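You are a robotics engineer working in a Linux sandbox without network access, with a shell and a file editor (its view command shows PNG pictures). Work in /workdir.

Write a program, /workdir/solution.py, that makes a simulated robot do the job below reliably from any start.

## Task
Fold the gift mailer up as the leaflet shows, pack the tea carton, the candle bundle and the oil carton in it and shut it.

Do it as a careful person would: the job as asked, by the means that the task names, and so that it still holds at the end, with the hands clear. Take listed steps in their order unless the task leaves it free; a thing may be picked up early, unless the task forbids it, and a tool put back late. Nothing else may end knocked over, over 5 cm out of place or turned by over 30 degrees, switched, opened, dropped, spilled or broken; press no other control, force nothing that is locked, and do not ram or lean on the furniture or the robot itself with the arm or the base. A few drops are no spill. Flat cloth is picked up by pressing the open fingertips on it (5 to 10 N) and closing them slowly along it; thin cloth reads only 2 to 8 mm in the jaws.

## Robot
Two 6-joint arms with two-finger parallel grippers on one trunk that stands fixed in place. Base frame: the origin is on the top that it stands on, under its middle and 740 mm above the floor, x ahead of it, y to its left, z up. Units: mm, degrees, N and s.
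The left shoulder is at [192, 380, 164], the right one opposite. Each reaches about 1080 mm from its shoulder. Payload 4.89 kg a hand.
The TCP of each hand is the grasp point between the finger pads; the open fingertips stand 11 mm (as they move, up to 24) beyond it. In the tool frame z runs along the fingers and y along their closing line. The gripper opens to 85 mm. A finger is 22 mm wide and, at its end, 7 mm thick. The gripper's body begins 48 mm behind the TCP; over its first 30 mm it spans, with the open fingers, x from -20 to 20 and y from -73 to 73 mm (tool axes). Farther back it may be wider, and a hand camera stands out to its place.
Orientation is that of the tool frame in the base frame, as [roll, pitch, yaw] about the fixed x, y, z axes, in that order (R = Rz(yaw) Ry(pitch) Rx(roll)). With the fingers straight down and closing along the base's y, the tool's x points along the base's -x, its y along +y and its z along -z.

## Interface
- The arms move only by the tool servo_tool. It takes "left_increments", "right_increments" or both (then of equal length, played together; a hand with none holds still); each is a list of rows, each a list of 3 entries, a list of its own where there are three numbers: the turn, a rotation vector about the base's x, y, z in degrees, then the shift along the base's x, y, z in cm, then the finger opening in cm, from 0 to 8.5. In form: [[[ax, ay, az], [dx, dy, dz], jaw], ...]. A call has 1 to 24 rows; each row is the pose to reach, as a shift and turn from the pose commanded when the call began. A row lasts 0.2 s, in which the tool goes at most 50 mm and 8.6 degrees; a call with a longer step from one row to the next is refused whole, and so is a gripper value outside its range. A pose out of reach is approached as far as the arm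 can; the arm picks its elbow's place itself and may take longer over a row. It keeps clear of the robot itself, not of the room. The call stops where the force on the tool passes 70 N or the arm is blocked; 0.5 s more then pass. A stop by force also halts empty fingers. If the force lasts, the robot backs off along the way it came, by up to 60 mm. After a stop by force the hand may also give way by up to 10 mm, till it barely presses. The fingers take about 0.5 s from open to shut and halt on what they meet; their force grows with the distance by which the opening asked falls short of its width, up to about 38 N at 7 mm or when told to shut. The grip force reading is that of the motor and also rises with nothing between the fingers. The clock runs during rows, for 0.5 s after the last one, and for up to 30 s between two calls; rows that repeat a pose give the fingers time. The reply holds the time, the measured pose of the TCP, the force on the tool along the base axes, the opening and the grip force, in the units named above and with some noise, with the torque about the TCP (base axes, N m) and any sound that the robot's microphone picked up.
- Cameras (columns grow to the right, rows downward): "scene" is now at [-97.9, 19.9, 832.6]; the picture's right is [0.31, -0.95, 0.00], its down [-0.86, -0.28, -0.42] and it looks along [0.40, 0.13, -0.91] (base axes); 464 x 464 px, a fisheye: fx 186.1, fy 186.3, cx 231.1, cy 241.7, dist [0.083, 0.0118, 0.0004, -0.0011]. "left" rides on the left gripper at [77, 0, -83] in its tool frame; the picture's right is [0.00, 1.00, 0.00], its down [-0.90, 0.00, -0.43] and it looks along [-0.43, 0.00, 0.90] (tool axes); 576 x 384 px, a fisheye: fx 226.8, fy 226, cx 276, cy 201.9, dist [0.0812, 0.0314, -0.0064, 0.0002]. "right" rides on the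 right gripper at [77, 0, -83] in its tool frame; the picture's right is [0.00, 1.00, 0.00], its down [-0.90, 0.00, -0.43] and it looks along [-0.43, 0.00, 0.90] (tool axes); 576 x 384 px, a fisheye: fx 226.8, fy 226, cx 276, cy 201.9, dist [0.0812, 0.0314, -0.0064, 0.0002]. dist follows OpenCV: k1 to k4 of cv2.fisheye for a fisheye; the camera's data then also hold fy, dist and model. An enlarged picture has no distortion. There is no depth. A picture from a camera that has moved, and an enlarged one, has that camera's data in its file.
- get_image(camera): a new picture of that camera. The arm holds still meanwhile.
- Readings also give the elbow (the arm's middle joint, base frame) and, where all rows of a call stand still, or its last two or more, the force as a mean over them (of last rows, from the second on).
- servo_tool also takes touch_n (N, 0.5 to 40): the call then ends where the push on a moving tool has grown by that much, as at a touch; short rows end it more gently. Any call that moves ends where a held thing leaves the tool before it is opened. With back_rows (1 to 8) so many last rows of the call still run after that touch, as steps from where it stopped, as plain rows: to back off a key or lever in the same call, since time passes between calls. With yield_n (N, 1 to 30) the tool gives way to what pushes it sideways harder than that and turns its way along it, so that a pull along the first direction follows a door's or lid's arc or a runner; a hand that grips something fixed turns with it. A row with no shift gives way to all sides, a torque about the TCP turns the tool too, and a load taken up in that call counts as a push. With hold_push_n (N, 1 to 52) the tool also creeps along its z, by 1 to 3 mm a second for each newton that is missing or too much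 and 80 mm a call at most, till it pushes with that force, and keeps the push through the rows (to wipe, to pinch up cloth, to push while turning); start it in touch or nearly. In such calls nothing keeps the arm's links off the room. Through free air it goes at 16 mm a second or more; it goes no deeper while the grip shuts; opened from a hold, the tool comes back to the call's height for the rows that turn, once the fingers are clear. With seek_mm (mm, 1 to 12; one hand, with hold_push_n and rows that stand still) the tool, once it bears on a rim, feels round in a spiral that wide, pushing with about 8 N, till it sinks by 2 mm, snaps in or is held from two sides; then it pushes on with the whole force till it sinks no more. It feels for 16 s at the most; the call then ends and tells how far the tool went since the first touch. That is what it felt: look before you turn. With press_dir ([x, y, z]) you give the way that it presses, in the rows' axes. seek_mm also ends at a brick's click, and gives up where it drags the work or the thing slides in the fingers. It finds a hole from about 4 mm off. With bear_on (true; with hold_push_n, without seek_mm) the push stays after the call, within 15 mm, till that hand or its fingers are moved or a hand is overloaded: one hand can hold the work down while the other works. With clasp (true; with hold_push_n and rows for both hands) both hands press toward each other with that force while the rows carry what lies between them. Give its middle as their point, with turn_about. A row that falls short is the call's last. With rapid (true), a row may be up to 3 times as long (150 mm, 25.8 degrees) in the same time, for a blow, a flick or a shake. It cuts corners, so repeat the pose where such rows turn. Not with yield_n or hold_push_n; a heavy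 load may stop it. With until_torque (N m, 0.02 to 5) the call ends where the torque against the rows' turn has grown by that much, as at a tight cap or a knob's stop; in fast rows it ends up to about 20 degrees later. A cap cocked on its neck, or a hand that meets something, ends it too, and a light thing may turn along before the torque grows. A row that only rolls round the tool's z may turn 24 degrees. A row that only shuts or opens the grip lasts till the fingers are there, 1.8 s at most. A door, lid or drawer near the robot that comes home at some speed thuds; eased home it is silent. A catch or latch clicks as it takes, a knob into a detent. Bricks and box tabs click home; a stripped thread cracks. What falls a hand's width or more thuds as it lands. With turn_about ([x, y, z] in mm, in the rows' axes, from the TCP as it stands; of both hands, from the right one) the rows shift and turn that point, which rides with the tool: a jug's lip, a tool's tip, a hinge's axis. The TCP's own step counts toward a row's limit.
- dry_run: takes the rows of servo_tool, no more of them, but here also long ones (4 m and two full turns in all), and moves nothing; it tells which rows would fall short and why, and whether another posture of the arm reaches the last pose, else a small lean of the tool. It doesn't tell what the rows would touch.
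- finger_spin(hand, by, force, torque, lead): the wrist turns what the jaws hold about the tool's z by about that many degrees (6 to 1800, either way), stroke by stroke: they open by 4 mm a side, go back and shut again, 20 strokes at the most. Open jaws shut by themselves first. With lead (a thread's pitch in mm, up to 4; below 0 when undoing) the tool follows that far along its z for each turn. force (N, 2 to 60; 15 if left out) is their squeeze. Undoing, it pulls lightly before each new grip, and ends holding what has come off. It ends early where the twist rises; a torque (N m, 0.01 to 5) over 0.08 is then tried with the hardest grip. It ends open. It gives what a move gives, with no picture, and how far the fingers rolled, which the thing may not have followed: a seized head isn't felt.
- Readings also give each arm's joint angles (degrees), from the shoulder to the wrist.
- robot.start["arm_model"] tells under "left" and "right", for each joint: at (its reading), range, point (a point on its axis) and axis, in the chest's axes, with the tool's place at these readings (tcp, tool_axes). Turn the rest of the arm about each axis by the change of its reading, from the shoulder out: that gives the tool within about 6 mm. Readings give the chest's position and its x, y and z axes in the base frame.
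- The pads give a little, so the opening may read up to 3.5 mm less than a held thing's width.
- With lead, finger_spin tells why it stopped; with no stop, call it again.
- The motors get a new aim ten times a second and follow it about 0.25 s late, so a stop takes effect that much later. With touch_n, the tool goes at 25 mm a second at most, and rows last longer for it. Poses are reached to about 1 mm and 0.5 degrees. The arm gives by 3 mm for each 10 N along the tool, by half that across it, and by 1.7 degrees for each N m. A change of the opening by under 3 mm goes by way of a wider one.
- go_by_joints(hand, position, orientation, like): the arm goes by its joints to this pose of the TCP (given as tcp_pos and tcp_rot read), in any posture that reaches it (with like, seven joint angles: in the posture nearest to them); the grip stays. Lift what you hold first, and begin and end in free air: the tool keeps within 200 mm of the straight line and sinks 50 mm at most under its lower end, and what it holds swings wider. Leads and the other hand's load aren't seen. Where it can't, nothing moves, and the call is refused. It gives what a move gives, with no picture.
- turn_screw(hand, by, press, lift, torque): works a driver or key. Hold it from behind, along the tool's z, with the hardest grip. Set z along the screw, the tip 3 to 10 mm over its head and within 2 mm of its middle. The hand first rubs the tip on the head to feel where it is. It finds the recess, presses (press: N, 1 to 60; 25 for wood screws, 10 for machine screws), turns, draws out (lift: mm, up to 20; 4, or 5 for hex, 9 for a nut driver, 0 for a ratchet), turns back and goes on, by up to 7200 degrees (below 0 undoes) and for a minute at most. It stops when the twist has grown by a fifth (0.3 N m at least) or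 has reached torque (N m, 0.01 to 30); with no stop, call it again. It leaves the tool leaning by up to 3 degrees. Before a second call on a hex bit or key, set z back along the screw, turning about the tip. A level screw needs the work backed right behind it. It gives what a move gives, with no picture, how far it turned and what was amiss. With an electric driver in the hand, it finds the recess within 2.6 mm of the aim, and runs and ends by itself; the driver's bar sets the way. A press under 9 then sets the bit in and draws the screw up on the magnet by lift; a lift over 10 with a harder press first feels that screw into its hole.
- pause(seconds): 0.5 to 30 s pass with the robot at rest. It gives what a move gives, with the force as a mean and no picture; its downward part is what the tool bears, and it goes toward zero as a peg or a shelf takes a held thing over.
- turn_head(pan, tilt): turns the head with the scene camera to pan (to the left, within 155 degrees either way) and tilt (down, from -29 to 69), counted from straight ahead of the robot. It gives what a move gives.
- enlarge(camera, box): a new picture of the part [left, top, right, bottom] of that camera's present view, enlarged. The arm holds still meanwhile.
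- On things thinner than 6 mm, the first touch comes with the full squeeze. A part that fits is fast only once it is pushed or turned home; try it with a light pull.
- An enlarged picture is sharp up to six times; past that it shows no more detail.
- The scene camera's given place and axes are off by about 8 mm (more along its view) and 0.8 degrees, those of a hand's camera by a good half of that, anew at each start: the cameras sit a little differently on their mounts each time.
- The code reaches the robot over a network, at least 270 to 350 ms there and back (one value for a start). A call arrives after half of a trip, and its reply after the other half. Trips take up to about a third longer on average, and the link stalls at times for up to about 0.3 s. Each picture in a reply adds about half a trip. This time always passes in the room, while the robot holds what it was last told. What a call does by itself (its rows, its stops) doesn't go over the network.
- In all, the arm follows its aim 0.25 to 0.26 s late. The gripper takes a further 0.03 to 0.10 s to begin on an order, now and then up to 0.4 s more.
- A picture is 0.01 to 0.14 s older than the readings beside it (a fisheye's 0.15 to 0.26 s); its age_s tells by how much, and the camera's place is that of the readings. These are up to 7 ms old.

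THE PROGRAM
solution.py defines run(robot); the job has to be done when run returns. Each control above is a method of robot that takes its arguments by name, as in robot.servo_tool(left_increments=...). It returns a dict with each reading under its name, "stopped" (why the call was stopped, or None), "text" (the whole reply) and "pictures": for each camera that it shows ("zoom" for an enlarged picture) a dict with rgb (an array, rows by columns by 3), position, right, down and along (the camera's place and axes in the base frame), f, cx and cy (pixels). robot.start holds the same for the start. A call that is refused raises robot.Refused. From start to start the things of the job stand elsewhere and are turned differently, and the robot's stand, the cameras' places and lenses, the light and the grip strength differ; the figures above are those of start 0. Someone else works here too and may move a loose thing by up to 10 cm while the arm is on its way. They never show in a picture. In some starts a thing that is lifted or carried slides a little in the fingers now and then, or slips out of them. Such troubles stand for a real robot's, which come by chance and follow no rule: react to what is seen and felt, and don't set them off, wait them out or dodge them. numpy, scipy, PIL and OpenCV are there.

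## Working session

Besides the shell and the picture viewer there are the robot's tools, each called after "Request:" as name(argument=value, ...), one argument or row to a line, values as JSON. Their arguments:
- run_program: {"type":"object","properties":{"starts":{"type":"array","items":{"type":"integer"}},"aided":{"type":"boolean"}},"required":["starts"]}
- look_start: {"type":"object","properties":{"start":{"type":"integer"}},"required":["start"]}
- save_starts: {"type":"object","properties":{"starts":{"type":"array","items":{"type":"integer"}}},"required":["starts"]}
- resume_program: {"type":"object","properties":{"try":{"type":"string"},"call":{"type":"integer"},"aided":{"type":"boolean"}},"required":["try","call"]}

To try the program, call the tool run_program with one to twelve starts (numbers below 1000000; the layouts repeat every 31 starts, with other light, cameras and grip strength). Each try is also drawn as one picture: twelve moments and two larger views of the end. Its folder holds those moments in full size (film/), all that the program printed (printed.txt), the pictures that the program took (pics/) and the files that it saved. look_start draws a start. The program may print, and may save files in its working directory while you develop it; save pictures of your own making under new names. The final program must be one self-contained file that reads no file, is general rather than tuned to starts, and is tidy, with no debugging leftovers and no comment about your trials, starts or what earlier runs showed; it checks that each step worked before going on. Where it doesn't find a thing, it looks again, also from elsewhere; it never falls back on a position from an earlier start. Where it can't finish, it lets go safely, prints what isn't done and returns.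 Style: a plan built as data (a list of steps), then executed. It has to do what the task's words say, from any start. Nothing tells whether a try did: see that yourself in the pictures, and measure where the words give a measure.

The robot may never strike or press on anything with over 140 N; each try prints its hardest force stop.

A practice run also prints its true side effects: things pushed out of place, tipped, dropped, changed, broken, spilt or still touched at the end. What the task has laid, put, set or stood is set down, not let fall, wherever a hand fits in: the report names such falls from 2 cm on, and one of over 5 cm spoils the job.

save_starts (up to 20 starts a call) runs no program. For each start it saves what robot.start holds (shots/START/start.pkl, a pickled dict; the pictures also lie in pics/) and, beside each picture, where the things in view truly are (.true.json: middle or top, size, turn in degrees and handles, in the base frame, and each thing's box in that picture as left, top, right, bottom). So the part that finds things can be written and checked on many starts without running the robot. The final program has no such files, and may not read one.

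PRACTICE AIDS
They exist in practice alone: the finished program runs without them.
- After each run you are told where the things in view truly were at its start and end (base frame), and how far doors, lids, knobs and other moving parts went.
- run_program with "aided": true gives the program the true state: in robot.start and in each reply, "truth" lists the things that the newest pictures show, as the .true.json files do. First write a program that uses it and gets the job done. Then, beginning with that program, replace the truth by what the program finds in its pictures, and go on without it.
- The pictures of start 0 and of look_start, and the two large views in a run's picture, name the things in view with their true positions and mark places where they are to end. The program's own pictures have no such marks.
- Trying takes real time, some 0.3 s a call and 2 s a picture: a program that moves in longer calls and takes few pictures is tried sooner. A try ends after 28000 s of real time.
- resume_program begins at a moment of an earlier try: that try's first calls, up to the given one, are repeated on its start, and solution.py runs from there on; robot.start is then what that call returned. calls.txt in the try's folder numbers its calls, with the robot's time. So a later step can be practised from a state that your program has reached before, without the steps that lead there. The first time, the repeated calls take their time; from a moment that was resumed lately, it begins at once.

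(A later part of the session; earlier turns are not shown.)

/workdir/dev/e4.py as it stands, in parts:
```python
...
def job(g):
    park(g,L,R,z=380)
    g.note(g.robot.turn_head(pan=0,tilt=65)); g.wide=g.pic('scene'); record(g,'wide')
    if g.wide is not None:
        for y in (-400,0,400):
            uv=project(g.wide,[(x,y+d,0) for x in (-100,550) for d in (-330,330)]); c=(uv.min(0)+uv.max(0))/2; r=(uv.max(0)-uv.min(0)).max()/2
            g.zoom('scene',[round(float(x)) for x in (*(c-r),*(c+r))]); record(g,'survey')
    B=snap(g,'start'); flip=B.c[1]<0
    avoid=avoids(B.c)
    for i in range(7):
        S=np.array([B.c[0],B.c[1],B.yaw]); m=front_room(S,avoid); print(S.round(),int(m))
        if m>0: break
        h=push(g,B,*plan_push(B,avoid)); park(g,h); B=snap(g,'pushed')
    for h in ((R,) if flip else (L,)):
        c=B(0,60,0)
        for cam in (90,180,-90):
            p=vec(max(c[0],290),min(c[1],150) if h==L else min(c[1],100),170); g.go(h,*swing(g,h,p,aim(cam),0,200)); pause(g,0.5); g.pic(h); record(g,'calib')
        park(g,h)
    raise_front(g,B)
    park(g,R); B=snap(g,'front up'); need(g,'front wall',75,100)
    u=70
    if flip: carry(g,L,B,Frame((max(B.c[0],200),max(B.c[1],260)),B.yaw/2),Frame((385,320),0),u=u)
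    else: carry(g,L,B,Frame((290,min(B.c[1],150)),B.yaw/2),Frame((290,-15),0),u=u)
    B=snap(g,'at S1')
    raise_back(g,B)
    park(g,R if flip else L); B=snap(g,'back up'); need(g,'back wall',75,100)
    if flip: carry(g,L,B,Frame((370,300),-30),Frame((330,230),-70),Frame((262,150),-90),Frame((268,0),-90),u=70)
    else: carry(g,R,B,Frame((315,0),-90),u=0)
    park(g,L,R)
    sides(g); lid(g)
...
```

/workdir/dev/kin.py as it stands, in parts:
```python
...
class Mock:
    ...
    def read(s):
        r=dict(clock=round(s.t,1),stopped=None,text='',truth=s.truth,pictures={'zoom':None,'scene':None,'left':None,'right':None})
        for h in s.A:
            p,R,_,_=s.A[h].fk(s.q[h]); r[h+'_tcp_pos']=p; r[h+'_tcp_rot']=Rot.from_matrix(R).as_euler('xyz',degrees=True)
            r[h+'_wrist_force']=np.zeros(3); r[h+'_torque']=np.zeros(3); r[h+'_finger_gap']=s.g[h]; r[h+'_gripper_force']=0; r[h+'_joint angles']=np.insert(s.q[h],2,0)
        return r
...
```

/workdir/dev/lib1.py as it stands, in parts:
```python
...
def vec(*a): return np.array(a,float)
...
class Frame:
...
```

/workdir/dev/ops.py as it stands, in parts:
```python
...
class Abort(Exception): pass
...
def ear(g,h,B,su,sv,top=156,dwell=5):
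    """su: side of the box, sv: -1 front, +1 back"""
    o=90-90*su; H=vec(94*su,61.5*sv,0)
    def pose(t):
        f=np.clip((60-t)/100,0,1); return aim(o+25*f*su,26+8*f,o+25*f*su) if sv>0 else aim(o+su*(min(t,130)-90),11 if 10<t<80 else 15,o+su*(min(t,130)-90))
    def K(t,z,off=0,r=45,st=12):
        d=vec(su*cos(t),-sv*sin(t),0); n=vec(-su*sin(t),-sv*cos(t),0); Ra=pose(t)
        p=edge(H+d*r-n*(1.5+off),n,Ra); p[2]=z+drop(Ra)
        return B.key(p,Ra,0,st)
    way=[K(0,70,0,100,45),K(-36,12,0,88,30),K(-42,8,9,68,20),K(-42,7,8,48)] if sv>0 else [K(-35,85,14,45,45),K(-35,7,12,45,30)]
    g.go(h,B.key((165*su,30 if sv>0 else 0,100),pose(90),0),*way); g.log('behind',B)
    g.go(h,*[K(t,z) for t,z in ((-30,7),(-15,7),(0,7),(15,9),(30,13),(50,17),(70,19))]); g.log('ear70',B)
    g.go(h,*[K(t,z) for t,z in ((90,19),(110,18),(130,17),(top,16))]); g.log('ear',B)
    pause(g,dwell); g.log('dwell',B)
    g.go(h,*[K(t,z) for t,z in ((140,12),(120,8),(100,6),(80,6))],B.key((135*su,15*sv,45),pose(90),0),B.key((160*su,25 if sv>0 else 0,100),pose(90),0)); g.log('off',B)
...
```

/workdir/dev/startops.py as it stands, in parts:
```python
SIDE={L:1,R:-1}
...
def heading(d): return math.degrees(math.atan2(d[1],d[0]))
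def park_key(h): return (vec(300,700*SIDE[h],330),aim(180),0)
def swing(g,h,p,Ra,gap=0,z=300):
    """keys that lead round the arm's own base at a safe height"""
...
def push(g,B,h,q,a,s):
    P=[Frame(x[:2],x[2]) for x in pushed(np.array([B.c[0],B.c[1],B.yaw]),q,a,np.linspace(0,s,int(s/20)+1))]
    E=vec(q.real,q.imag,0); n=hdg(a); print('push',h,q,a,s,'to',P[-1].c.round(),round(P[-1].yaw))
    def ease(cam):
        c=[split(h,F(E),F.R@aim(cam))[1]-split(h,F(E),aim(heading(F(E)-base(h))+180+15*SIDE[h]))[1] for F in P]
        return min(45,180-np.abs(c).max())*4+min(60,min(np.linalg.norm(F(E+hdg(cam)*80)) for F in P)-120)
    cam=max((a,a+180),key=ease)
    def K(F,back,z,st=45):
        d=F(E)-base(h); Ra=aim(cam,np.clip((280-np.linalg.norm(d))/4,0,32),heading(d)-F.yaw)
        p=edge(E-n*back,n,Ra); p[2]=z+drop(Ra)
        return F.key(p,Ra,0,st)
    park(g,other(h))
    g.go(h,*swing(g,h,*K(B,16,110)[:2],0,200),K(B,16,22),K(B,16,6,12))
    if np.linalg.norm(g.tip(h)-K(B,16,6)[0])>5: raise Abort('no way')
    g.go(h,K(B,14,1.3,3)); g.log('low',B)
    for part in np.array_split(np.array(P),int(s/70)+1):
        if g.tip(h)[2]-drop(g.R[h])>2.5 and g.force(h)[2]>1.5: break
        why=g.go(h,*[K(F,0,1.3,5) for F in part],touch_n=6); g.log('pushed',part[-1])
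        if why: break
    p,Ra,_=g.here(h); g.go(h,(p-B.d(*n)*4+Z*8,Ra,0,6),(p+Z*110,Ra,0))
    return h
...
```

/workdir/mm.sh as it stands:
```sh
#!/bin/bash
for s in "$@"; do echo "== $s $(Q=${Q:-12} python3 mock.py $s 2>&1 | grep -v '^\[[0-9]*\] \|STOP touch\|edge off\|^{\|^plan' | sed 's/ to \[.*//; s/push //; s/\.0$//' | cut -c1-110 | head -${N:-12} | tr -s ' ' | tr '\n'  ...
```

```bash
cd /workdir && python3 - <<'E'
s=open('dev/startops.py').read()
s=s.replace("vec(300,700*SIDE[h],330)","vec(350,790*SIDE[h],300)").replace("swing(g,h,*K(B,16,110)[:2],0,200)","swing(g,h,*K(B,16,110)[:2],0,130)")
open('dev/startops.py','w').write(s)
s=open('dev/ops.py').read()
s=s.replace("K(-36,12,0,88,30),K(-42,8,9,68,20),K(-42,7,8,48)]","K(-28,12,0,82,30),K(-42,8,3,73,20),K(-42,7,7,50)]")
open('dev/ops.py','w').write(s)
s=open('dev/e4.py').read()
s=s.replace("Frame((262,150),-90),Frame((268,0),-90)","Frame((262,150),-90),Frame((258 if avoid[0][0]<410 else 295,0),-90)")
open('dev/e4.py','w').write(s)
E
./mk.sh dev/lib1.py dev/ops.py dev/startops.py dev/lidops.py dev/e4.py; N=30 ./mm.sh 22 29
```

```text
== 22 [ 36. -175. -80.] -135 right (137+171j) 147 256 [ 62. -102. -34.] -68 left (-60+311j) -90 64 [ 44. -148. -27.] -107 right (205-56j) 90 320 [ 98. -42. 27.] -48 right (-152-92j) 0 128 [162. 7. 48.] 20  !! 91: right.cam-leaflet -9, right.palm-leaflet -4  !! 92: right.cam-leaflet 10  !! 105: left.palm-leaflet 9  !! 114: left elbow 1  !! 115: left elbow 1  !! 116: left elbow 1  !! 137: left elbow 0  !! 138: left elbow 1  !! 151: right elbow 1  !! 152: right elbow 1  !! 153: right elbow 1  !! 166: right elbow 0  !! 167: right elbow 1  
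== 29 [ 198. 299. -175.] -390 left (-137+171j) 33 224 [144. 257. 144.] -268 left (152+92j) 180 224 [315. 167. 160.] -314 left (-146+200j) 0 192 [266. 203. 128.] -219 left (152-92j) 180 224 [312. 72. 91.] -107 left (-205-56j) 90 256 [216. 60. 48.] 20  
```

Request:
run_program(
  starts=[22,5],
  aided=true,
)

```text
start 22: the program ran to its end; ended at 277 s after 108 calls; force stops 0; side effects: none; picture: runs/060_start22/film.png
truly, at the start (base frame, mm): gift mailer middle [36.0, -175.0, 2.0], turned -80.0 degrees; tea carton middle [418.0, -441.0, 18.0], turned -87.0 degrees; gift mailer inside top [40.0, -174.0, 3.0], turned -80.0 degrees; candle bundle middle [258.0, -443.0, 18.0], turned -92.0 degrees; oil carton middle [338.0, -442.0, 20.0], turned -87.0 degrees; mailer leaflet middle [500.0, -85.0, 133.0], turned -88.0 degrees; gift mailer tuck flap middle [312.0, -129.0, 2.0], turned to -0.0 degrees (shut 90.0, open 0.0); gift mailer lid middle [223.0, -144.0, 2.0], turned to 0.0 degrees (shut 90.0, open 0.0); gift mailer left lid wing middle [205.0, -33.0, 2.0], turned to 0.0 degrees (shut 90.0, open 0.0); gift mailer right lid wing middle [242.0, -254.0, 2.0], turned to 0.0 degrees (shut 90.0, open 0.0)
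truly, at the end (base frame, mm): gift mailer middle [68.0, -39.0, 2.0], turned 27.0 degrees; tea carton middle [418.0, -441.0, 18.0], turned -87.0 degrees; gift mailer inside top [66.0, -36.0, 3.0], turned 27.0 degrees; candle bundle middle [258.0, -443.0, 18.0], turned -92.0 degrees; oil carton middle [338.0, -442.0, 20.0], turned -87.0 degrees; gift mailer right outer wall middle [186.0, 22.0, 2.0], turned to 0.1 degrees (shut 90.0, open 0.0); gift mailer back wall middle [24.0, 46.0, 2.0], turned to 0.0 degrees (shut 90.0, open 0.0); gift mailer right back ear middle [133.0, 101.0, 2.0], turned to 0.0 degrees (shut 90.0, open 0.0); gift mailer right wall top middle [219.0, 39.0, 2.0], turned to -0.0 degrees (shut 90.0, open 0.0); gift mailer front wall middle [112.0, -124.0, 2.0], turned to 0.0 degrees (shut 90.0, open 0.0); gift mailer right front ear middle [220.0, -66.0, 2.0], turned to 0.0 degrees (shut 90.0, open 0.0); gift mailer right inner wall middle [252.0, 56.0, 2.0], turned to 0.0 degrees (shut 90.0, open 0.0); gift mailer right lid wing middle [80.0, 181.0, 2.0], turned to 0.0 degrees (shut 90.0, open 0.0); gift mailer lid middle [-19.0, 129.0, 2.0], turned to 0.0 degrees (shut 90.0, open 0.0); gift mailer left back ear middle [-84.0, -12.0, 2.0], turned to 0.0 degrees (shut 90.0, open 0.0); gift mailer left outer wall middle [-49.0, -100.0, 2.0], turned to 0.0 degrees (shut 90.0, open 0.0)
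truly, parts that move: gift mailer tuck flap turns from 90 (shut) to 0 (open) degrees: -0 at the start, -0.1 to -0 on the way, -0.1 at the end; gift mailer lid turns from 90 (shut) to 0 (open) degrees: 0 at the start, 0 to 0.1 on the way, 0 at the end; gift mailer left lid wing turns from 90 (shut) to 0 (open) degrees: 0 at the start, 0 to 0 on the way, 0 at the end; gift mailer right lid wing turns from 90 (shut) to 0 (open) degrees: 0 at the start, 0 to 0 on the way, 0 at the end; gift mailer right back ear turns from 90 (shut) to 0 (open) degrees: 0 at the start, 0 to 0 on the way, 0 at the end; gift mailer right wall top turns from 90 (shut) to 0 (open) degrees: 0 at the start, 0 to 0 on the way, -0 at the end; gift mailer right outer wall turns from 90 (shut) to 0 (open) degrees: 0 at the start, 0 to 0.1 on the way, 0.1 at the end; gift mailer back wall turns from 90 (shut) to 0 (open) degrees: -0 at the start, -0.1 to -0 on the way, 0 at the end
y27 t0 
[92] edge t=240.5 L:47.8,24.5,6.8 F(-1.0,6.6,40.0) g0 R:-28.2,-118.4,2.9 F(-0.1,-1.7,4.1) g0 | 69,-39,2 y27 t0 
[93] lifted t=245.3 L:47.9,24.4,6.8 F(-1.6,6.8,38.6) g0 R:-28.7,-63.4,37.5 F(-0.3,-0.2,-0.7) g0 | 69,-39,2 y27 t0 
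[94] let go t=246.9 L:47.9,24.4,6.8 F(-1.6,6.3,38.7) g0 R:-28.3,-118.4,43.4 F(0.8,-0.2,-0.1) g0 | 69,-39,2 y27 t0 
SHORT right hand out of reach, approached as far as the arm can row 2 (row 2: the arm would meet the robot's body; short by 8.0 mm and 6.0 degrees)
[95] under t=248.2 L:47.9,24.4,6.8 F(-0.8,7.0,38.5) g0 R:-28.6,-126.0,39.7 F(-0.0,-0.2,0.0) g0 | 69,-39,2 y27 t0 
SHORT right hand out of reach, approached as far as the arm can row 1 (row 1: the arm would meet the robot's body; short by 4.0 mm and 7.0 degrees)
[96] up t=249.2 L:47.9,24.4,6.8 F(-1.0,6.2,38.9) g0 R:-28.5,-125.9,39.8 F(0.3,0.2,0.6) g0 | 69,-39,2 y27 t0 
SHORT right hand out of reach, approached as far as the arm can row 1 (row 1: the arm would meet the robot's body; short by 6.0 mm and 2.0 degrees)
[97] over short 60.2 t=250.2 L:47.9,24.4,6.8 F(-0.7,5.8,38.4) g0 R:-29.2,-121.1,41.1 F(0.6,-0.2,-0.5) g0 | 69,-39,2 y27 t0 
SHORT right hand out of reach, approached as far as the arm can row 3 (row 3: the arm would meet the robot's body; short by 3.0 mm and 0.0 degrees)
[98] over short 60.3 t=251.7 L:47.8,24.3,6.8 F(-1.7,6.7,38.9) g0 R:-29.2,-121.2,41.1 F(0.2,-0.1,0.1) g0 | 69,-39,2 y27 t0 
SHORT right hand out of reach, approached as far as the arm can row 3 (row 3: the arm would meet the robot's body; short by 4.0 mm and 0.0 degrees)
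[99] over short 60.3 t=253.1 L:47.8,24.3,6.8 F(-0.7,5.9,38.2) g0 R:-29.2,-121.2,41.1 F(0.1,0.5,-0.7) g0 | 69,-40,2 y27 t0 
SHORT right hand out of reach, approached as far as the arm can row 3 (row 3: the arm would meet the robot's body; short by 4.0 mm and 0.0 degrees)
[100] over short 59.3 t=254.7 L:47.9,24.2,6.8 F(-1.4,5.4,39.2) g0 R:-29.4,-121.1,40.0 F(0.1,-0.3,-0.2) g0 | 69,-40,2 y27 t0 
SHORT right hand out of reach, approached as far as the arm can row 3 (row 3: the arm would meet the robot's body; short by 4.0 mm and 0.0 degrees)
[102] dwell t=261.9 L:48.2,24.0,6.7 F(-1.8,7.4,38.3) g0 R:-29.4,-121.1,40.0 F(0.4,0.1,-0.3) g0 | 69,-40,2 y27 t0 
SHORT right hand out of reach, approached as far as the arm can row 11 (row 11: the arm would meet the robot's body; short by 7.0 mm and 3.0 degrees)
[104] off t=266.5 L:48.2,23.9,6.7 F(-0.6,6.5,39.3) g0 R:-42.0,-74.2,153.1 F(-0.5,-0.2,-0.4) g0 | 69,-40,2 y27 t0 
ABORT front wall

start 5: the program ran to its end; ended at 686 s after 247 calls; force stops 0; side effects: none; picture: runs/060_start5/film.png
truly, at the start (base frame, mm): gift mailer middle [247.0, 394.0, 2.0], turned 96.0 degrees; tea carton middle [161.0, 732.0, 18.0], turned 86.0 degrees; gift mailer inside top [243.0, 394.0, 3.0], turned 96.0 degrees; candle bundle middle [320.0, 716.0, 18.0], turned 81.0 degrees; oil carton middle [240.0, 724.0, 20.0], turned 86.0 degrees; order board middle [245.0, 723.0, 4.0], turned 84.0 degrees; gift mailer left inner wall middle [269.0, 189.0, 2.0], turned to 0.0 degrees (shut 90.0, open 0.0); gift mailer left front ear middle [354.0, 282.0, 2.0], turned to -0.0 degrees (shut 90.0, open 0.0); gift mailer left wall top middle [265.0, 225.0, 2.0], turned to 0.0 degrees (shut 90.0, open 0.0); gift mailer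 left outer wall middle [261.0, 263.0, 2.0], turned to 0.0 degrees (shut 90.0, open 0.0); gift mailer right inner wall middle [226.0, 600.0, 2.0], turned to 0.0 degrees (shut 90.0, open 0.0)
truly, at the end (base frame, mm): gift mailer middle [145.0, 54.0, 2.0], turned -146.0 degrees; tea carton middle [161.0, 732.0, 18.0], turned 86.0 degrees; gift mailer inside top [147.0, 51.0, 3.0], turned -146.0 degrees; candle bundle middle [320.0, 716.0, 18.0], turned 81.0 degrees; oil carton middle [240.0, 724.0, 20.0], turned 86.0 degrees; gift mailer left inner wall middle [248.0, 125.0, 72.0], turned to 63.4 degrees (shut 90.0, open 0.0); gift mailer left lid wing middle [234.0, 80.0, 127.0], turned to 87.4 degrees (shut 90.0, open 0.0); gift mailer left wall top middle [270.0, 139.0, 49.0], turned to 38.7 degrees (shut 90.0, open 0.0); gift mailer left outer wall middle [248.0, 124.0, 24.0], turned to 40.0 degrees (shut 90.0, open 0.0); gift mailer left front ear middle [206.0, 138.0, 35.0], turned to 83.9 degrees (shut 90.0, open 0.0); gift mailer left back ear middle [285.0, 54.0, 35.0], turned to -41.5 degrees (shut 90.0, open 0.0); gift mailer tuck flap middle [155.0, 39.0, 194.0], turned to 72.9 degrees (shut 90.0, open 0.0); gift mailer lid middle [175.0, 10.0, 129.0], turned to 4.7 degrees (shut 90.0, open 0.0); gift mailer front wall middle [110.0, 106.0, 35.0], turned to 88.3 degrees (shut 90.0, open 0.0); gift mailer back wall middle [179.0, 4.0, 36.0], turned to 91.1 degrees (shut 90.0, open 0.0); gift mailer right lid wing middle [89.0, -19.0, 127.0], turned to 88.6 degrees (shut 90.0, open 0.0)
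truly, parts that move: gift mailer left inner wall turns from 90 (shut) to 0 (open) degrees: 0 at the start, 0 to 110.1 on the way, 63.4 at the end; gift mailer left front ear turns from 90 (shut) to 0 (open) degrees: -0 at the start, -23.7 to 154.9 on the way, 83.9 at the end; gift mailer left wall top turns from 90 (shut) to 0 (open) degrees: 0 at the start, -0.9 to 73.7 on the way, 38.7 at the end; gift mailer left outer wall turns from 90 (shut) to 0 (open) degrees: 0 at the start, 0 to 91.4 on the way, 40 at the end; gift mailer right inner wall turns from 90 (shut) to 0 (open) degrees: 0 at the start, 0 to 109.9 on the way, 93 at the end; gift mailer right wall top turns from 90 (shut) to 0 (open) degrees: 0 at the start, -0.9 to 86.4 on the way, 85.6 at the end; gift mailer right front ear turns from 90 (shut) to 0 (open) degrees: -0 at the start, -23.7 to 159.1 on the way, 89.5 at the end; gift mailer right outer wall turns from 90 (shut) to 0 (open) degrees: 0 at the start, 0 to 91.9 on the way, 89.6 at the end
well t=652.1 L:-104.9,-7.4,65.8 F(-1.3,5.9,13.6) g0 R:0.3,140.9,142.3 F(0.8,-6.7,0.6) g4 | 318,-11,2 y-85 t0 BW=84 FW=86 LBE=-42 LFE=81 LIW=68 LLWG=91 LOW=39 LWT=53 L=-55 RLWG=89 TF=124
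[232] lid up t=654.1 L:-104.9,-7.8,65.5 F(-3.5,4.4,14.7) g0 R:2.7,72.5,203.5 F(3.5,0.9,0.5) g4 | 317,-11,3 y-85 t1 BW=87 FW=86 LBE=-42 LFE=83 LIW=68 LLWG=91 LOW=40 LWT=53 L=-16 RLWG=89 TF=74
[233] released t=656.4 L:-104.9,-8.1,65.1 F(-2.7,2.9,13.5) g0 R:14.4,27.7,232.3 F(0.8,0.8,-0.7) g70 | 317,-11,2 y-85 t0 BW=87 FW=86 LBE=-42 LFE=81 LIW=69 LLWG=91 LOW=38 LWT=53 L=-28 RLWG=89 TF=73
[235] behind lid t=661.1 L:-105.2,-8.3,64.5 F(-4.0,1.9,15.2) g0 R:0.1,131.2,144.1 F(0.3,-0.3,0.7) g0 | 317,-11,2 y-85 t0 BW=87 FW=87 LBE=-42 LFE=82 LIW=69 LLWG=91 LOW=38 LWT=53 L=-28 RLWG=89 TF=73
[236] lid115 t=664.5 L:-104.1,-10.4,62.9 F(1.0,-2.5,14.1) g0 R:-0.7,28.3,156.0 F(0.3,4.9,3.8) g0 | 300,-17,7 y-93 t3 BW=91 FW=88 LBE=-42 LFE=83 LIW=80 LLWG=89 LOW=38 LWT=43 L=11 RLWG=89 TF=72
[237] lid128 t=666.1 L:-104.0,-10.9,61.6 F(-2.1,-3.8,14.7) g0 R:-1.3,16.5,136.0 F(2.3,3.8,4.3) g0 | 279,-16,8 y-103 t4 BW=91 FW=88 LBE=-42 LFE=83 LIW=80 LLWG=88 LOW=38 LWT=43 L=11 RLWG=89 TF=72
[238] lid134 t=667.7 L:-104.6,-10.3,48.5 F(-0.0,-0.2,0.4) g0 R:-1.2,-22.7,141.5 F(0.9,-0.1,-0.3) g68 | 183,18,2 y-143 t0 BW=91 FW=88 LBE=-42 LFE=83 LIW=76 LLWG=87 LOW=27 LWT=46 L=4 RLWG=89 TF=72
[239] tucked t=669.7 L:-104.6,-10.4,48.5 F(0.9,0.4,0.7) g0 R:0.4,-17.0,121.7 F(-0.1,0.7,0.8) g42 | 172,26,2 y-147 t0 BW=91 FW=88 LBE=-42 LFE=83 LIW=72 LLWG=87 LOW=29 LWT=43 L=8 RLWG=89 TF=72
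[240] lid160 t=671.6 L:-104.6,-10.5,48.4 F(-0.4,0.4,-0.1) g0 R:-0.2,-29.6,87.0 F(1.5,0.7,0.8) g42 | 145,53,2 y-146 t0 BW=91 FW=88 LBE=-42 LFE=84 LIW=63 LLWG=87 LOW=40 LWT=39 L=12 RLWG=89 TF=73
[241] lid177 t=674.2 L:-104.6,-10.5,48.3 F(-1.0,-0.1,-0.7) g0 R:0.7,-50.6,80.1 F(0.1,0.7,-0.5) g65 | 145,54,2 y-146 t0 BW=91 FW=88 LBE=-42 LFE=84 LIW=63 LLWG=87 LOW=40 LWT=39 L=5 RLWG=89 TF=73
[242] pressed t=676.3 L:-104.6,-10.5,48.3 F(-0.6,-0.5,0.0) g0 R:0.7,-50.3,56.4 F(1.1,-1.0,1.0) g65 | 145,54,2 y-146 t0 BW=91 FW=88 LBE=-42 LFE=84 LIW=63 LLWG=87 LOW=40 LWT=39 L=5 RLWG=89 TF=73
[243] up t=678.0 L:-104.6,-10.6,48.3 F(-0.2,0.4,-0.3) g0 R:1.0,-49.4,117.5 F(-0.9,-0.3,0.0) g65 | 145,54,2 y-146 t0 BW=91 FW=88 LBE=-42 LFE=84 LIW=63 LLWG=87 LOW=40 LWT=39 L=5 RLWG=89 TF=73
[247] end t=685.8 L:-230.1,1.8,188.3 F(0.2,0.7,-0.3) g0 R:229.4,0.6,187.9 F(-0.5,0.1,-0.6) g0 | 145,54,2 y-146 t0 BW=91 FW=88 LBE=-42 LFE=84 LIW=63 LLWG=87 LOW=40 LWT=39 L=5 RLWG=89 TF=73
```

```bash
cd /workdir; grep "^push\|low\|pushed\|STOP\|SHORT\|^\[ *-*[0-9]*\. " runs/060_start22/printed.txt | head -48 | sed 's/ t0.*//; s/t=[0-9.]* //; s/ [LR]:[-0-9.]*,[-0-9.]*,\(29\|30\)[0-9]\.[0-9] F([^)]*) g0//' | cut -c1-120; echo; sed -n '/carried/,$p' runs/060_start5/printed.txt | grep -A45 "y-90" | grep -A40 "behind" | head -42 | sed 's/t=[0-9.]* //; s/ g0//g; s/ t0//' | cut -c1-190
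```

```text
[  36. -175.  -80.] -135
push right (137+171j) 147 256.0 to [  62. -102.    0.] -34
[10] low R:157.8,157.3,3.4 F(1.2,1.1,0.4) g0 | 36,-175,2 y-80
[11] pushed R:146.1,165.1,1.4 F(-0.1,-0.3,-0.4) g0 | 47,-157,2 y-69
[12] pushed R:147.2,164.7,1.4 F(-0.8,-0.3,0.1) g0 | 54,-138,2 y-57
[13] pushed R:144.9,164.7,1.3 F(0.6,-0.5,-1.1) g0 | 57,-118,2 y-46
[14] pushed R:145.8,164.7,0.8 F(-0.3,0.1,-0.5) g0 | 56,-99,2 y-34
[ 56. -99. -34.] -74
push left (-60+311j) -90 64.0 to [  38. -145.    0.] -27
[21] low L:-59.2,332.5,2.1 F(0.2,-1.3,-0.7) g0 | 56,-99,2 y-34
STOP stopped in row 9 (left hand): the force on the tool changed by as much as was asked; the commanded pose now lies on
[22] pushed L:-33.6,359.2,1.9 F(-1.1,-0.8,0.1) g0 | 48,-117,2 y-32
[  48. -117.  -32.] -82
push right (205-56j) 90 320.0 to [112. -17.   0.] 21
[29] low R:205.5,-80.4,4.2 F(-0.0,0.4,-0.3) g0 | 48,-117,2 y-32
STOP stopped in row 17 (right hand): the force on the tool changed by as much as was asked; the commanded pose now lies 
[30] pushed R:206.2,-66.5,4.0 F(-0.0,0.6,0.8) g0 | 61,-97,2 y-23
[ 61. -97. -23.] -78
push left (-60+311j) -90 64.0 to [  52. -146.    0.] -16
[37] low L:-59.1,336.4,4.1 F(0.7,-1.0,0.4) g0 | 61,-97,2 y-23
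[38] pushed L:-59.1,323.1,2.9 F(-0.3,0.8,0.0) g0 | 52,-146,2 y-18
[  52. -146.  -18.] -129
push right (205-56j) 90 256.0 to [ 91. -58.   0.] 25
[45] low R:205.1,-81.4,4.1 F(0.4,0.5,0.1) g0 | 52,-146,2 y-18
STOP stopped in row 5 (right hand): the force on the tool changed by as much as was asked; the commanded pose now lies o
[46] pushed R:176.2,-124.8,4.6 F(-0.6,-0.4,0.1) g0 | 52,-144,2 y-17
[  52. -144.  -17.] -130
push right (205-56j) 90 256.0 to [ 90. -55.   0.] 26
[52] low R:205.2,-80.5,3.5 F(-0.1,-0.1,1.1) g0 | 52,-144,2 y-17
[53] pushed R:204.8,-66.9,0.7 F(-0.3,-0.8,-0.3) g0 | 61,-120,2 y-7
[54] pushed R:205.8,-67.3,1.4 F(-0.3,0.4,0.5) g0 | 67,-96,2 y2
[55] pushed R:204.7,-66.0,1.1 F(0.7,-0.5,-0.3) g0 | 71,-73,2 y13
[56] pushed R:205.0,-68.4,1.6 F(1.2,0.6,0.7) g0 | 71,-51,2 y22
[ 71. -51.  22.] -69
push left (205-56j) 90 32.0 to [ 72. -39.   0.] 27
[63] low L:205.7,-82.1,2.0 F(0.1,0.4,0.1) g0 | 71,-51,2 y22
[64] pushed L:204.4,-66.8,1.2 F(-0.7,-0.4,-1.4) g0 | 68,-39,2 y28
SHORT right hand out of reach, approached as far as the arm can row 5 (row 5: the arm would meet the robot's body; short
SHORT right hand out of reach, approached as far as the arm can row 1 (row 1: the arm would meet the robot's body; short
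SHORT right hand out of reach, approached as far as the arm can row 2 (row 2: the arm would meet the robot's body; short
SHORT right hand out of reach, approached as far as the arm can row 1 (row 1: the arm would meet the robot's body; short
SHORT right hand out of reach, approached as far as the arm can row 1 (row 1: the arm would meet the robot's body; short
SHORT right hand out of reach, approached as far as the arm can row 3 (row 3: the arm would meet the robot's body; short
SHORT right hand out of reach, approached as far as the arm can row 3 (row 3: the arm would meet the robot's body; short
SHORT right hand out of reach, approached as far as the arm can row 3 (row 3: the arm would meet the robot's body; short
SHORT right hand out of reach, approached as far as the arm can row 3 (row 3: the arm would meet the robot's body; short
SHORT right hand out of reach, approached as far as the arm can row 11 (row 11: the arm would meet the robot's body; sho

[122] behind L:-30.8,0.6,5.7 F(-6.0,-4.9,39.0) R:119.2,106.1,10.6 F(7.7,0.5,-0.6) | 317,-2,2 y-88 BW=95 FW=85 LBE=-42 LFE=-10 L=-32 RBE=-36 RLWG=-11
[123] ear70 L:-30.7,0.6,5.7 F(-4.0,-3.2,40.9) R:123.5,29.2,22.4 F(1.5,0.9,-1.1) | 317,-2,2 y-88 BW=86 FW=85 LBE=-42 LFE=-10 RBE=68 RFE=-10 RLWG=1
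[124] ear L:-30.7,0.6,5.7 F(-3.5,-3.1,40.3) R:66.8,35.7,18.6 F(0.9,-2.9,0.4) | 317,-2,2 y-88 BW=82 FW=85 LBE=-41 LFE=-10 L=-33 RBE=155 RFE=-10 RLWG=-6
[125] dwell L:-30.6,0.7,5.7 F(-4.4,-3.0,39.8) R:66.8,35.9,18.6 F(0.4,-2.3,0.7) | 318,-2,2 y-88 BW=82 FW=85 LBE=-41 LFE=-10 L=-33 RBE=155 RFE=-10 RLWG=-6
[126] off L:-30.6,0.8,5.7 F(-4.1,-2.8,40.9) R:160.0,26.4,97.1 F(-0.4,-0.4,0.3) | 318,-2,2 y-88 BW=82 FW=85 LBE=-41 LFE=-10 RBE=91 RFE=-10 RLWG=-2
[127] behind L:-30.5,0.8,5.7 F(-3.5,-2.6,41.2) R:122.6,-106.6,10.5 F(0.7,-0.4,-0.4) | 318,-2,2 y-88 BW=82 FW=85 LBE=-41 LFE=-10 L=-33 RBE=91 RFE=-10
[128] ear70 L:-30.5,0.9,5.7 F(-4.5,-2.9,39.9) R:119.2,-23.8,20.8 F(1.8,-0.3,0.3) | 318,-2,2 y-88 BW=82 FW=85 LBE=-41 LFE=-10 RBE=91 RFE=72
[129] ear L:-30.5,0.9,5.7 F(-3.7,-2.9,40.3) R:53.5,-30.3,18.6 F(0.1,1.2,-0.5) | 318,-2,2 y-88 BW=82 FW=80 LBE=-41 LFE=-10 L=-33 RBE=91 RFE=159
[130] dwell L:-30.4,0.9,5.7 F(-3.7,-2.5,40.3) R:53.6,-30.2,18.6 F(-0.4,0.4,0.3) | 318,-2,2 y-88 BW=82 FW=80 LBE=-41 LFE=-10 L=-33 RBE=91 RFE=159
[131] off L:-30.4,1.0,5.7 F(-3.6,-3.7,39.6) R:156.1,0.3,98.9 F(0.0,0.2,-0.5) | 318,-2,2 y-88 BW=82 FW=80 LBE=-41 LFE=-10 RBE=73 RFE=93 RLWG=-2
[137] hold L:-229.4,1.2,187.4 F(1.1,-0.2,0.1) R:31.3,-1.3,5.5 F(3.8,-8.0,36.0) | 317,-2,2 y-88 BW=82 FW=80 LBE=-41 L=-33 RBE=73 RFE=93 RLWG=-2
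[140] behind L:-114.4,105.7,10.9 F(0.0,0.0,-1.0) R:31.6,0.1,5.5 F(4.5,-7.7,39.2) | 318,-2,2 y-89 BW=92 FW=80 LBE=-78 LLWG=2 L=-31 RBE=73 RFE=93
[141] ear70 L:-120.2,26.1,25.6 F(0.5,-0.4,0.1) R:31.5,0.2,5.5 F(4.4,-8.3,40.2) | 318,-2,2 y-89 BW=90 FW=80 LBE=-43 LFE=-10 LLWG=1 RBE=73 RFE=93
[142] ear L:-64.2,35.4,21.6 F(-0.9,-3.1,1.8) R:31.6,0.8,5.7 F(3.5,-5.9,39.2) | 318,-2,2 y-89 BW=82 FW=80 LBE=-41 LFE=-10 LLWG=-6 L=-34 RBE=73 RFE=93
[143] dwell L:-64.2,35.7,21.7 F(-0.4,-2.0,1.4) R:31.6,1.0,5.7 F(3.3,-4.5,39.4) | 319,-2,2 y-89 BW=82 FW=80 LBE=-41 LFE=-10 LLWG=-6 L=-34 RBE=73 RFE=93
[144] off L:-161.9,21.5,101.2 F(-0.4,0.1,0.2) R:31.5,1.0,5.7 F(3.1,-6.1,39.6) | 319,-2,2 y-89 BW=82 FW=80 LBE=-41 LLWG=-1 RBE=73 RFE=93
[145] behind L:-118.4,-103.4,8.2 F(-0.2,-0.8,0.6) R:31.5,1.1,5.7 F(3.4,-6.0,38.9) | 319,-2,2 y-89 BW=82 FW=80 LFE=-10 L=-34 RBE=73 RFE=93
[146] ear70 L:-118.4,-24.2,22.0 F(-1.3,-0.7,-0.7) R:31.4,1.2,5.7 F(3.4,-5.9,38.4) | 319,-2,2 y-89 BW=82 FW=82 LBE=-41 LFE=74 RBE=73 RFE=93
[147] ear L:-55.5,-29.4,20.3 F(0.1,1.0,0.9) R:31.4,1.3,5.7 F(3.0,-5.1,38.5) | 319,-2,2 y-89 BW=82 FW=79 LBE=-41 LFE=155 L=-34 RBE=73 RFE=93
[148] dwell L:-55.7,-29.4,20.3 F(-0.1,0.8,1.4) R:31.3,1.4,5.7 F(2.3,-4.6,38.9) | 319,-2,2 y-89 BW=82 FW=79 LBE=-41 LFE=155 L=-34 RBE=73 RFE=93
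[149] off L:-158.4,-4.5,100.8 F(0.5,-1.8,0.1) R:31.3,1.4,5.7 F(3.0,-4.4,38.1) | 319,-2,2 y-89 BW=82 FW=79 LFE=91 LLWG=-1 RBE=73 RFE=93
[153] table L:-250.6,-0.9,-0.1 F(-0.4,-0.7,2.6) R:31.1,0.1,5.7 F(4.0,-2.9,38.5) | 319,-2,2 y-89 BW=82 FW=79 LFE=91 L=-34 RBE=73 RFE=93
[154] edge L:-244.7,-0.7,0.1 F(-9.0,0.9,3.9) R:31.1,0.1,5.7 F(2.9,-3.8,38.7) | 319,-2,2 y-89 BW=82 FW=79 LFE=91 L=-34 RBE=73 RFE=93
[156] lifted L:-204.3,-0.6,62.7 F(-3.2,-0.9,3.6) R:31.2,0.2,5.7 F(4.2,-2.7,38.1) | 319,-2,2 y-89 BW=82 FW=79 LBE=-41 LFE=91 LIW=55 LWT=12 RBE=73 RFE=93
[157] let go L:-253.9,0.3,45.3 F(-0.6,-0.3,0.1) R:31.2,0.2,5.7 F(3.3,-2.8,38.2) | 319,-2,2 y-89 BW=82 FW=79 LFE=91 LIW=24 LWT=-1 L=-34 RBE=73 RFE=93
[158] under L:-227.6,-6.7,32.7 F(-0.1,0.2,0.1) R:31.1,0.2,5.7 F(3.5,-1.8,36.9) | 319,-2,2 y-89 BW=82 FW=79 LFE=91 LIW=37 LOW=2 LWT=5 L=-34 RBE=73 RFE=93
[159] arc45 L:-192.8,-7.0,81.0 F(-1.3,-1.0,-0.9) R:31.1,0.2,5.7 F(3.7,-3.0,38.3) | 319,-2,2 y-89 BW=82 FW=79 LBE=-41 LFE=91 LIW=46 LOW=20 LWT=10 RBE=73 RFE=93
[160] arc112 L:-57.7,-1.5,110.0 F(-0.5,-0.1,1.0) R:31.1,0.2,5.7 F(4.1,-2.2,37.7) | 319,-2,2 y-89 BW=82 FW=79 LFE=91 LIW=52 LLWG=-1 LOW=83 LWT=12 RBE=73 RFE=93
[161] out L:-211.5,-2.9,42.7 F(-1.3,-0.6,0.4) R:31.1,0.3,5.7 F(3.1,-2.0,38.2) | 319,-2,2 y-89 BW=82 FW=79 LBE=-41 LFE=91 LIW=26 LOW=39 LWT=1 RBE=73 RFE=93
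[164] squared L:-95.1,-34.1,74.0 F(-2.2,-0.5,6.7) R:31.0,0.3,5.7 F(3.3,-2.5,37.3) | 319,-2,2 y-89 BW=82 FW=79 LBE=-41 LFE=91 LIW=44 LOW=78 LWT=58 RBE=73 RFE=93
[167] squared L:-96.3,30.3,75.5 F(0.4,-1.7,5.0) R:30.9,0.4,5.7 F(4.0,-4.4,41.2) | 319,-1,2 y-89 BW=82 FW=80 LBE=-41 LFE=89 LIW=70 LLWG=-1 LOW=52 LWT=45 RBE=73 RFE=93
[171] wall up L:-106.6,0.6,55.5 F(-6.1,-0.9,-2.8) R:30.8,0.7,5.6 F(3.2,-2.7,40.4) | 320,-1,2 y-89 BW=84 FW=80 LBE=-57 LFE=89 LIW=41 LLWG=-1 LOW=89 LWT=30 RBE=73 RFE=93
[172] roll195 L:-89.4,1.7,65.4 F(-4.7,-1.4,5.8) g38 R:30.8,0.7,5.6 F(2.8,-3.3,40.4) | 320,-1,2 y-89 BW=84 FW=80 LBE=-64 LFE=97 LIW=54 LLWG=-1 LOW=91 LWT=44 RBE=73 RFE=93
[173] roll255 L:-92.1,1.9,37.4 F(-10.9,1.4,7.3) g63 R:30.9,0.9,5.6 F(2.9,-3.1,41.8) | 320,-2,2 y-89 BW=84 FW=79 LBE=-64 LFE=94 LIW=94 LLWG=-1 LOW=91 LWT=52 RBE=73 RFE=93
[174] light L:-96.4,18.4,35.2 F(-6.6,1.0,5.6) g63 R:30.9,0.9,5.6 F(3.8,-2.5,40.1) | 320,-2,2 y-89 BW=84 FW=80 LBE=-64 LFE=92 LIW=107 LLWG=-1 LOW=91 LWT=50 RBE=73 RFE=93
[175] press20 L:-95.7,18.3,21.2 F(-4.2,-2.1,10.9) g65 R:30.9,0.9,5.6 F(3.7,-2.5,40.3) | 320,-2,2 y-89 BW=84 FW=81 LBE=-64 LFE=92 LIW=110 LLWG=-1 LOW=91 LWT=51 RBE=73 RFE=93
[176] press25 L:-95.1,17.8,20.4 F(-5.2,-1.6,24.9) g66 R:30.9,1.0,5.6 F(4.0,-1.6,40.5) | 320,-2,2 y-89 BW=84 FW=81 LBE=-64 LFE=93 LIW=103 LLWG=-1 LOW=91 LWT=57 RBE=73 RFE=93
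[177] press35 L:-94.6,17.7,18.9 F(-3.7,-0.8,35.1) g66 R:30.9,1.0,5.6 F(4.8,-3.1,40.7) | 320,-2,2 y-89 BW=84 FW=82 LBE=-64 LFE=93 LIW=94 LLWG=-1 LOW=91 LWT=66 RBE=73 RFE=93
[178] press45 L:-94.3,16.9,18.5 F(-2.4,-1.3,43.7) g68 R:30.9,1.0,5.6 F(3.4,-1.8,40.0) | 320,-2,2 y-89 BW=84 FW=82 LBE=-64 LFE=93 LIW=86 LLWG=-1 LOW=91 LWT=74 RBE=73 RFE=93
STOP stopped in row 4 (left hand): the held thing left the tool; the commanded pose is now the measured one
[179] open L:-94.7,19.2,77.2 F(3.8,-2.6,21.4) g33 R:30.9,1.2,5.6 F(6.8,-2.2,40.5) | 320,-2,2 y-89 BW=84 FW=83 LBE=-43 LFE=94 LIW=83 LLWG=-1 LOW=60 LWT=33 RBE=73 RFE=93
[185] hold L:-46.1,-0.9,3.6 F(-4.6,-7.8,38.3) R:229.5,1.4,189.4 F(-0.3,0.0,0.1) | 320,-2,2 y-89 BW=84 FW=83 LBE=-43 LFE=91 LIW=64 LLWG=-1 LOW=51 LWT=36 L=-34 RBE=73 RFE=93
```

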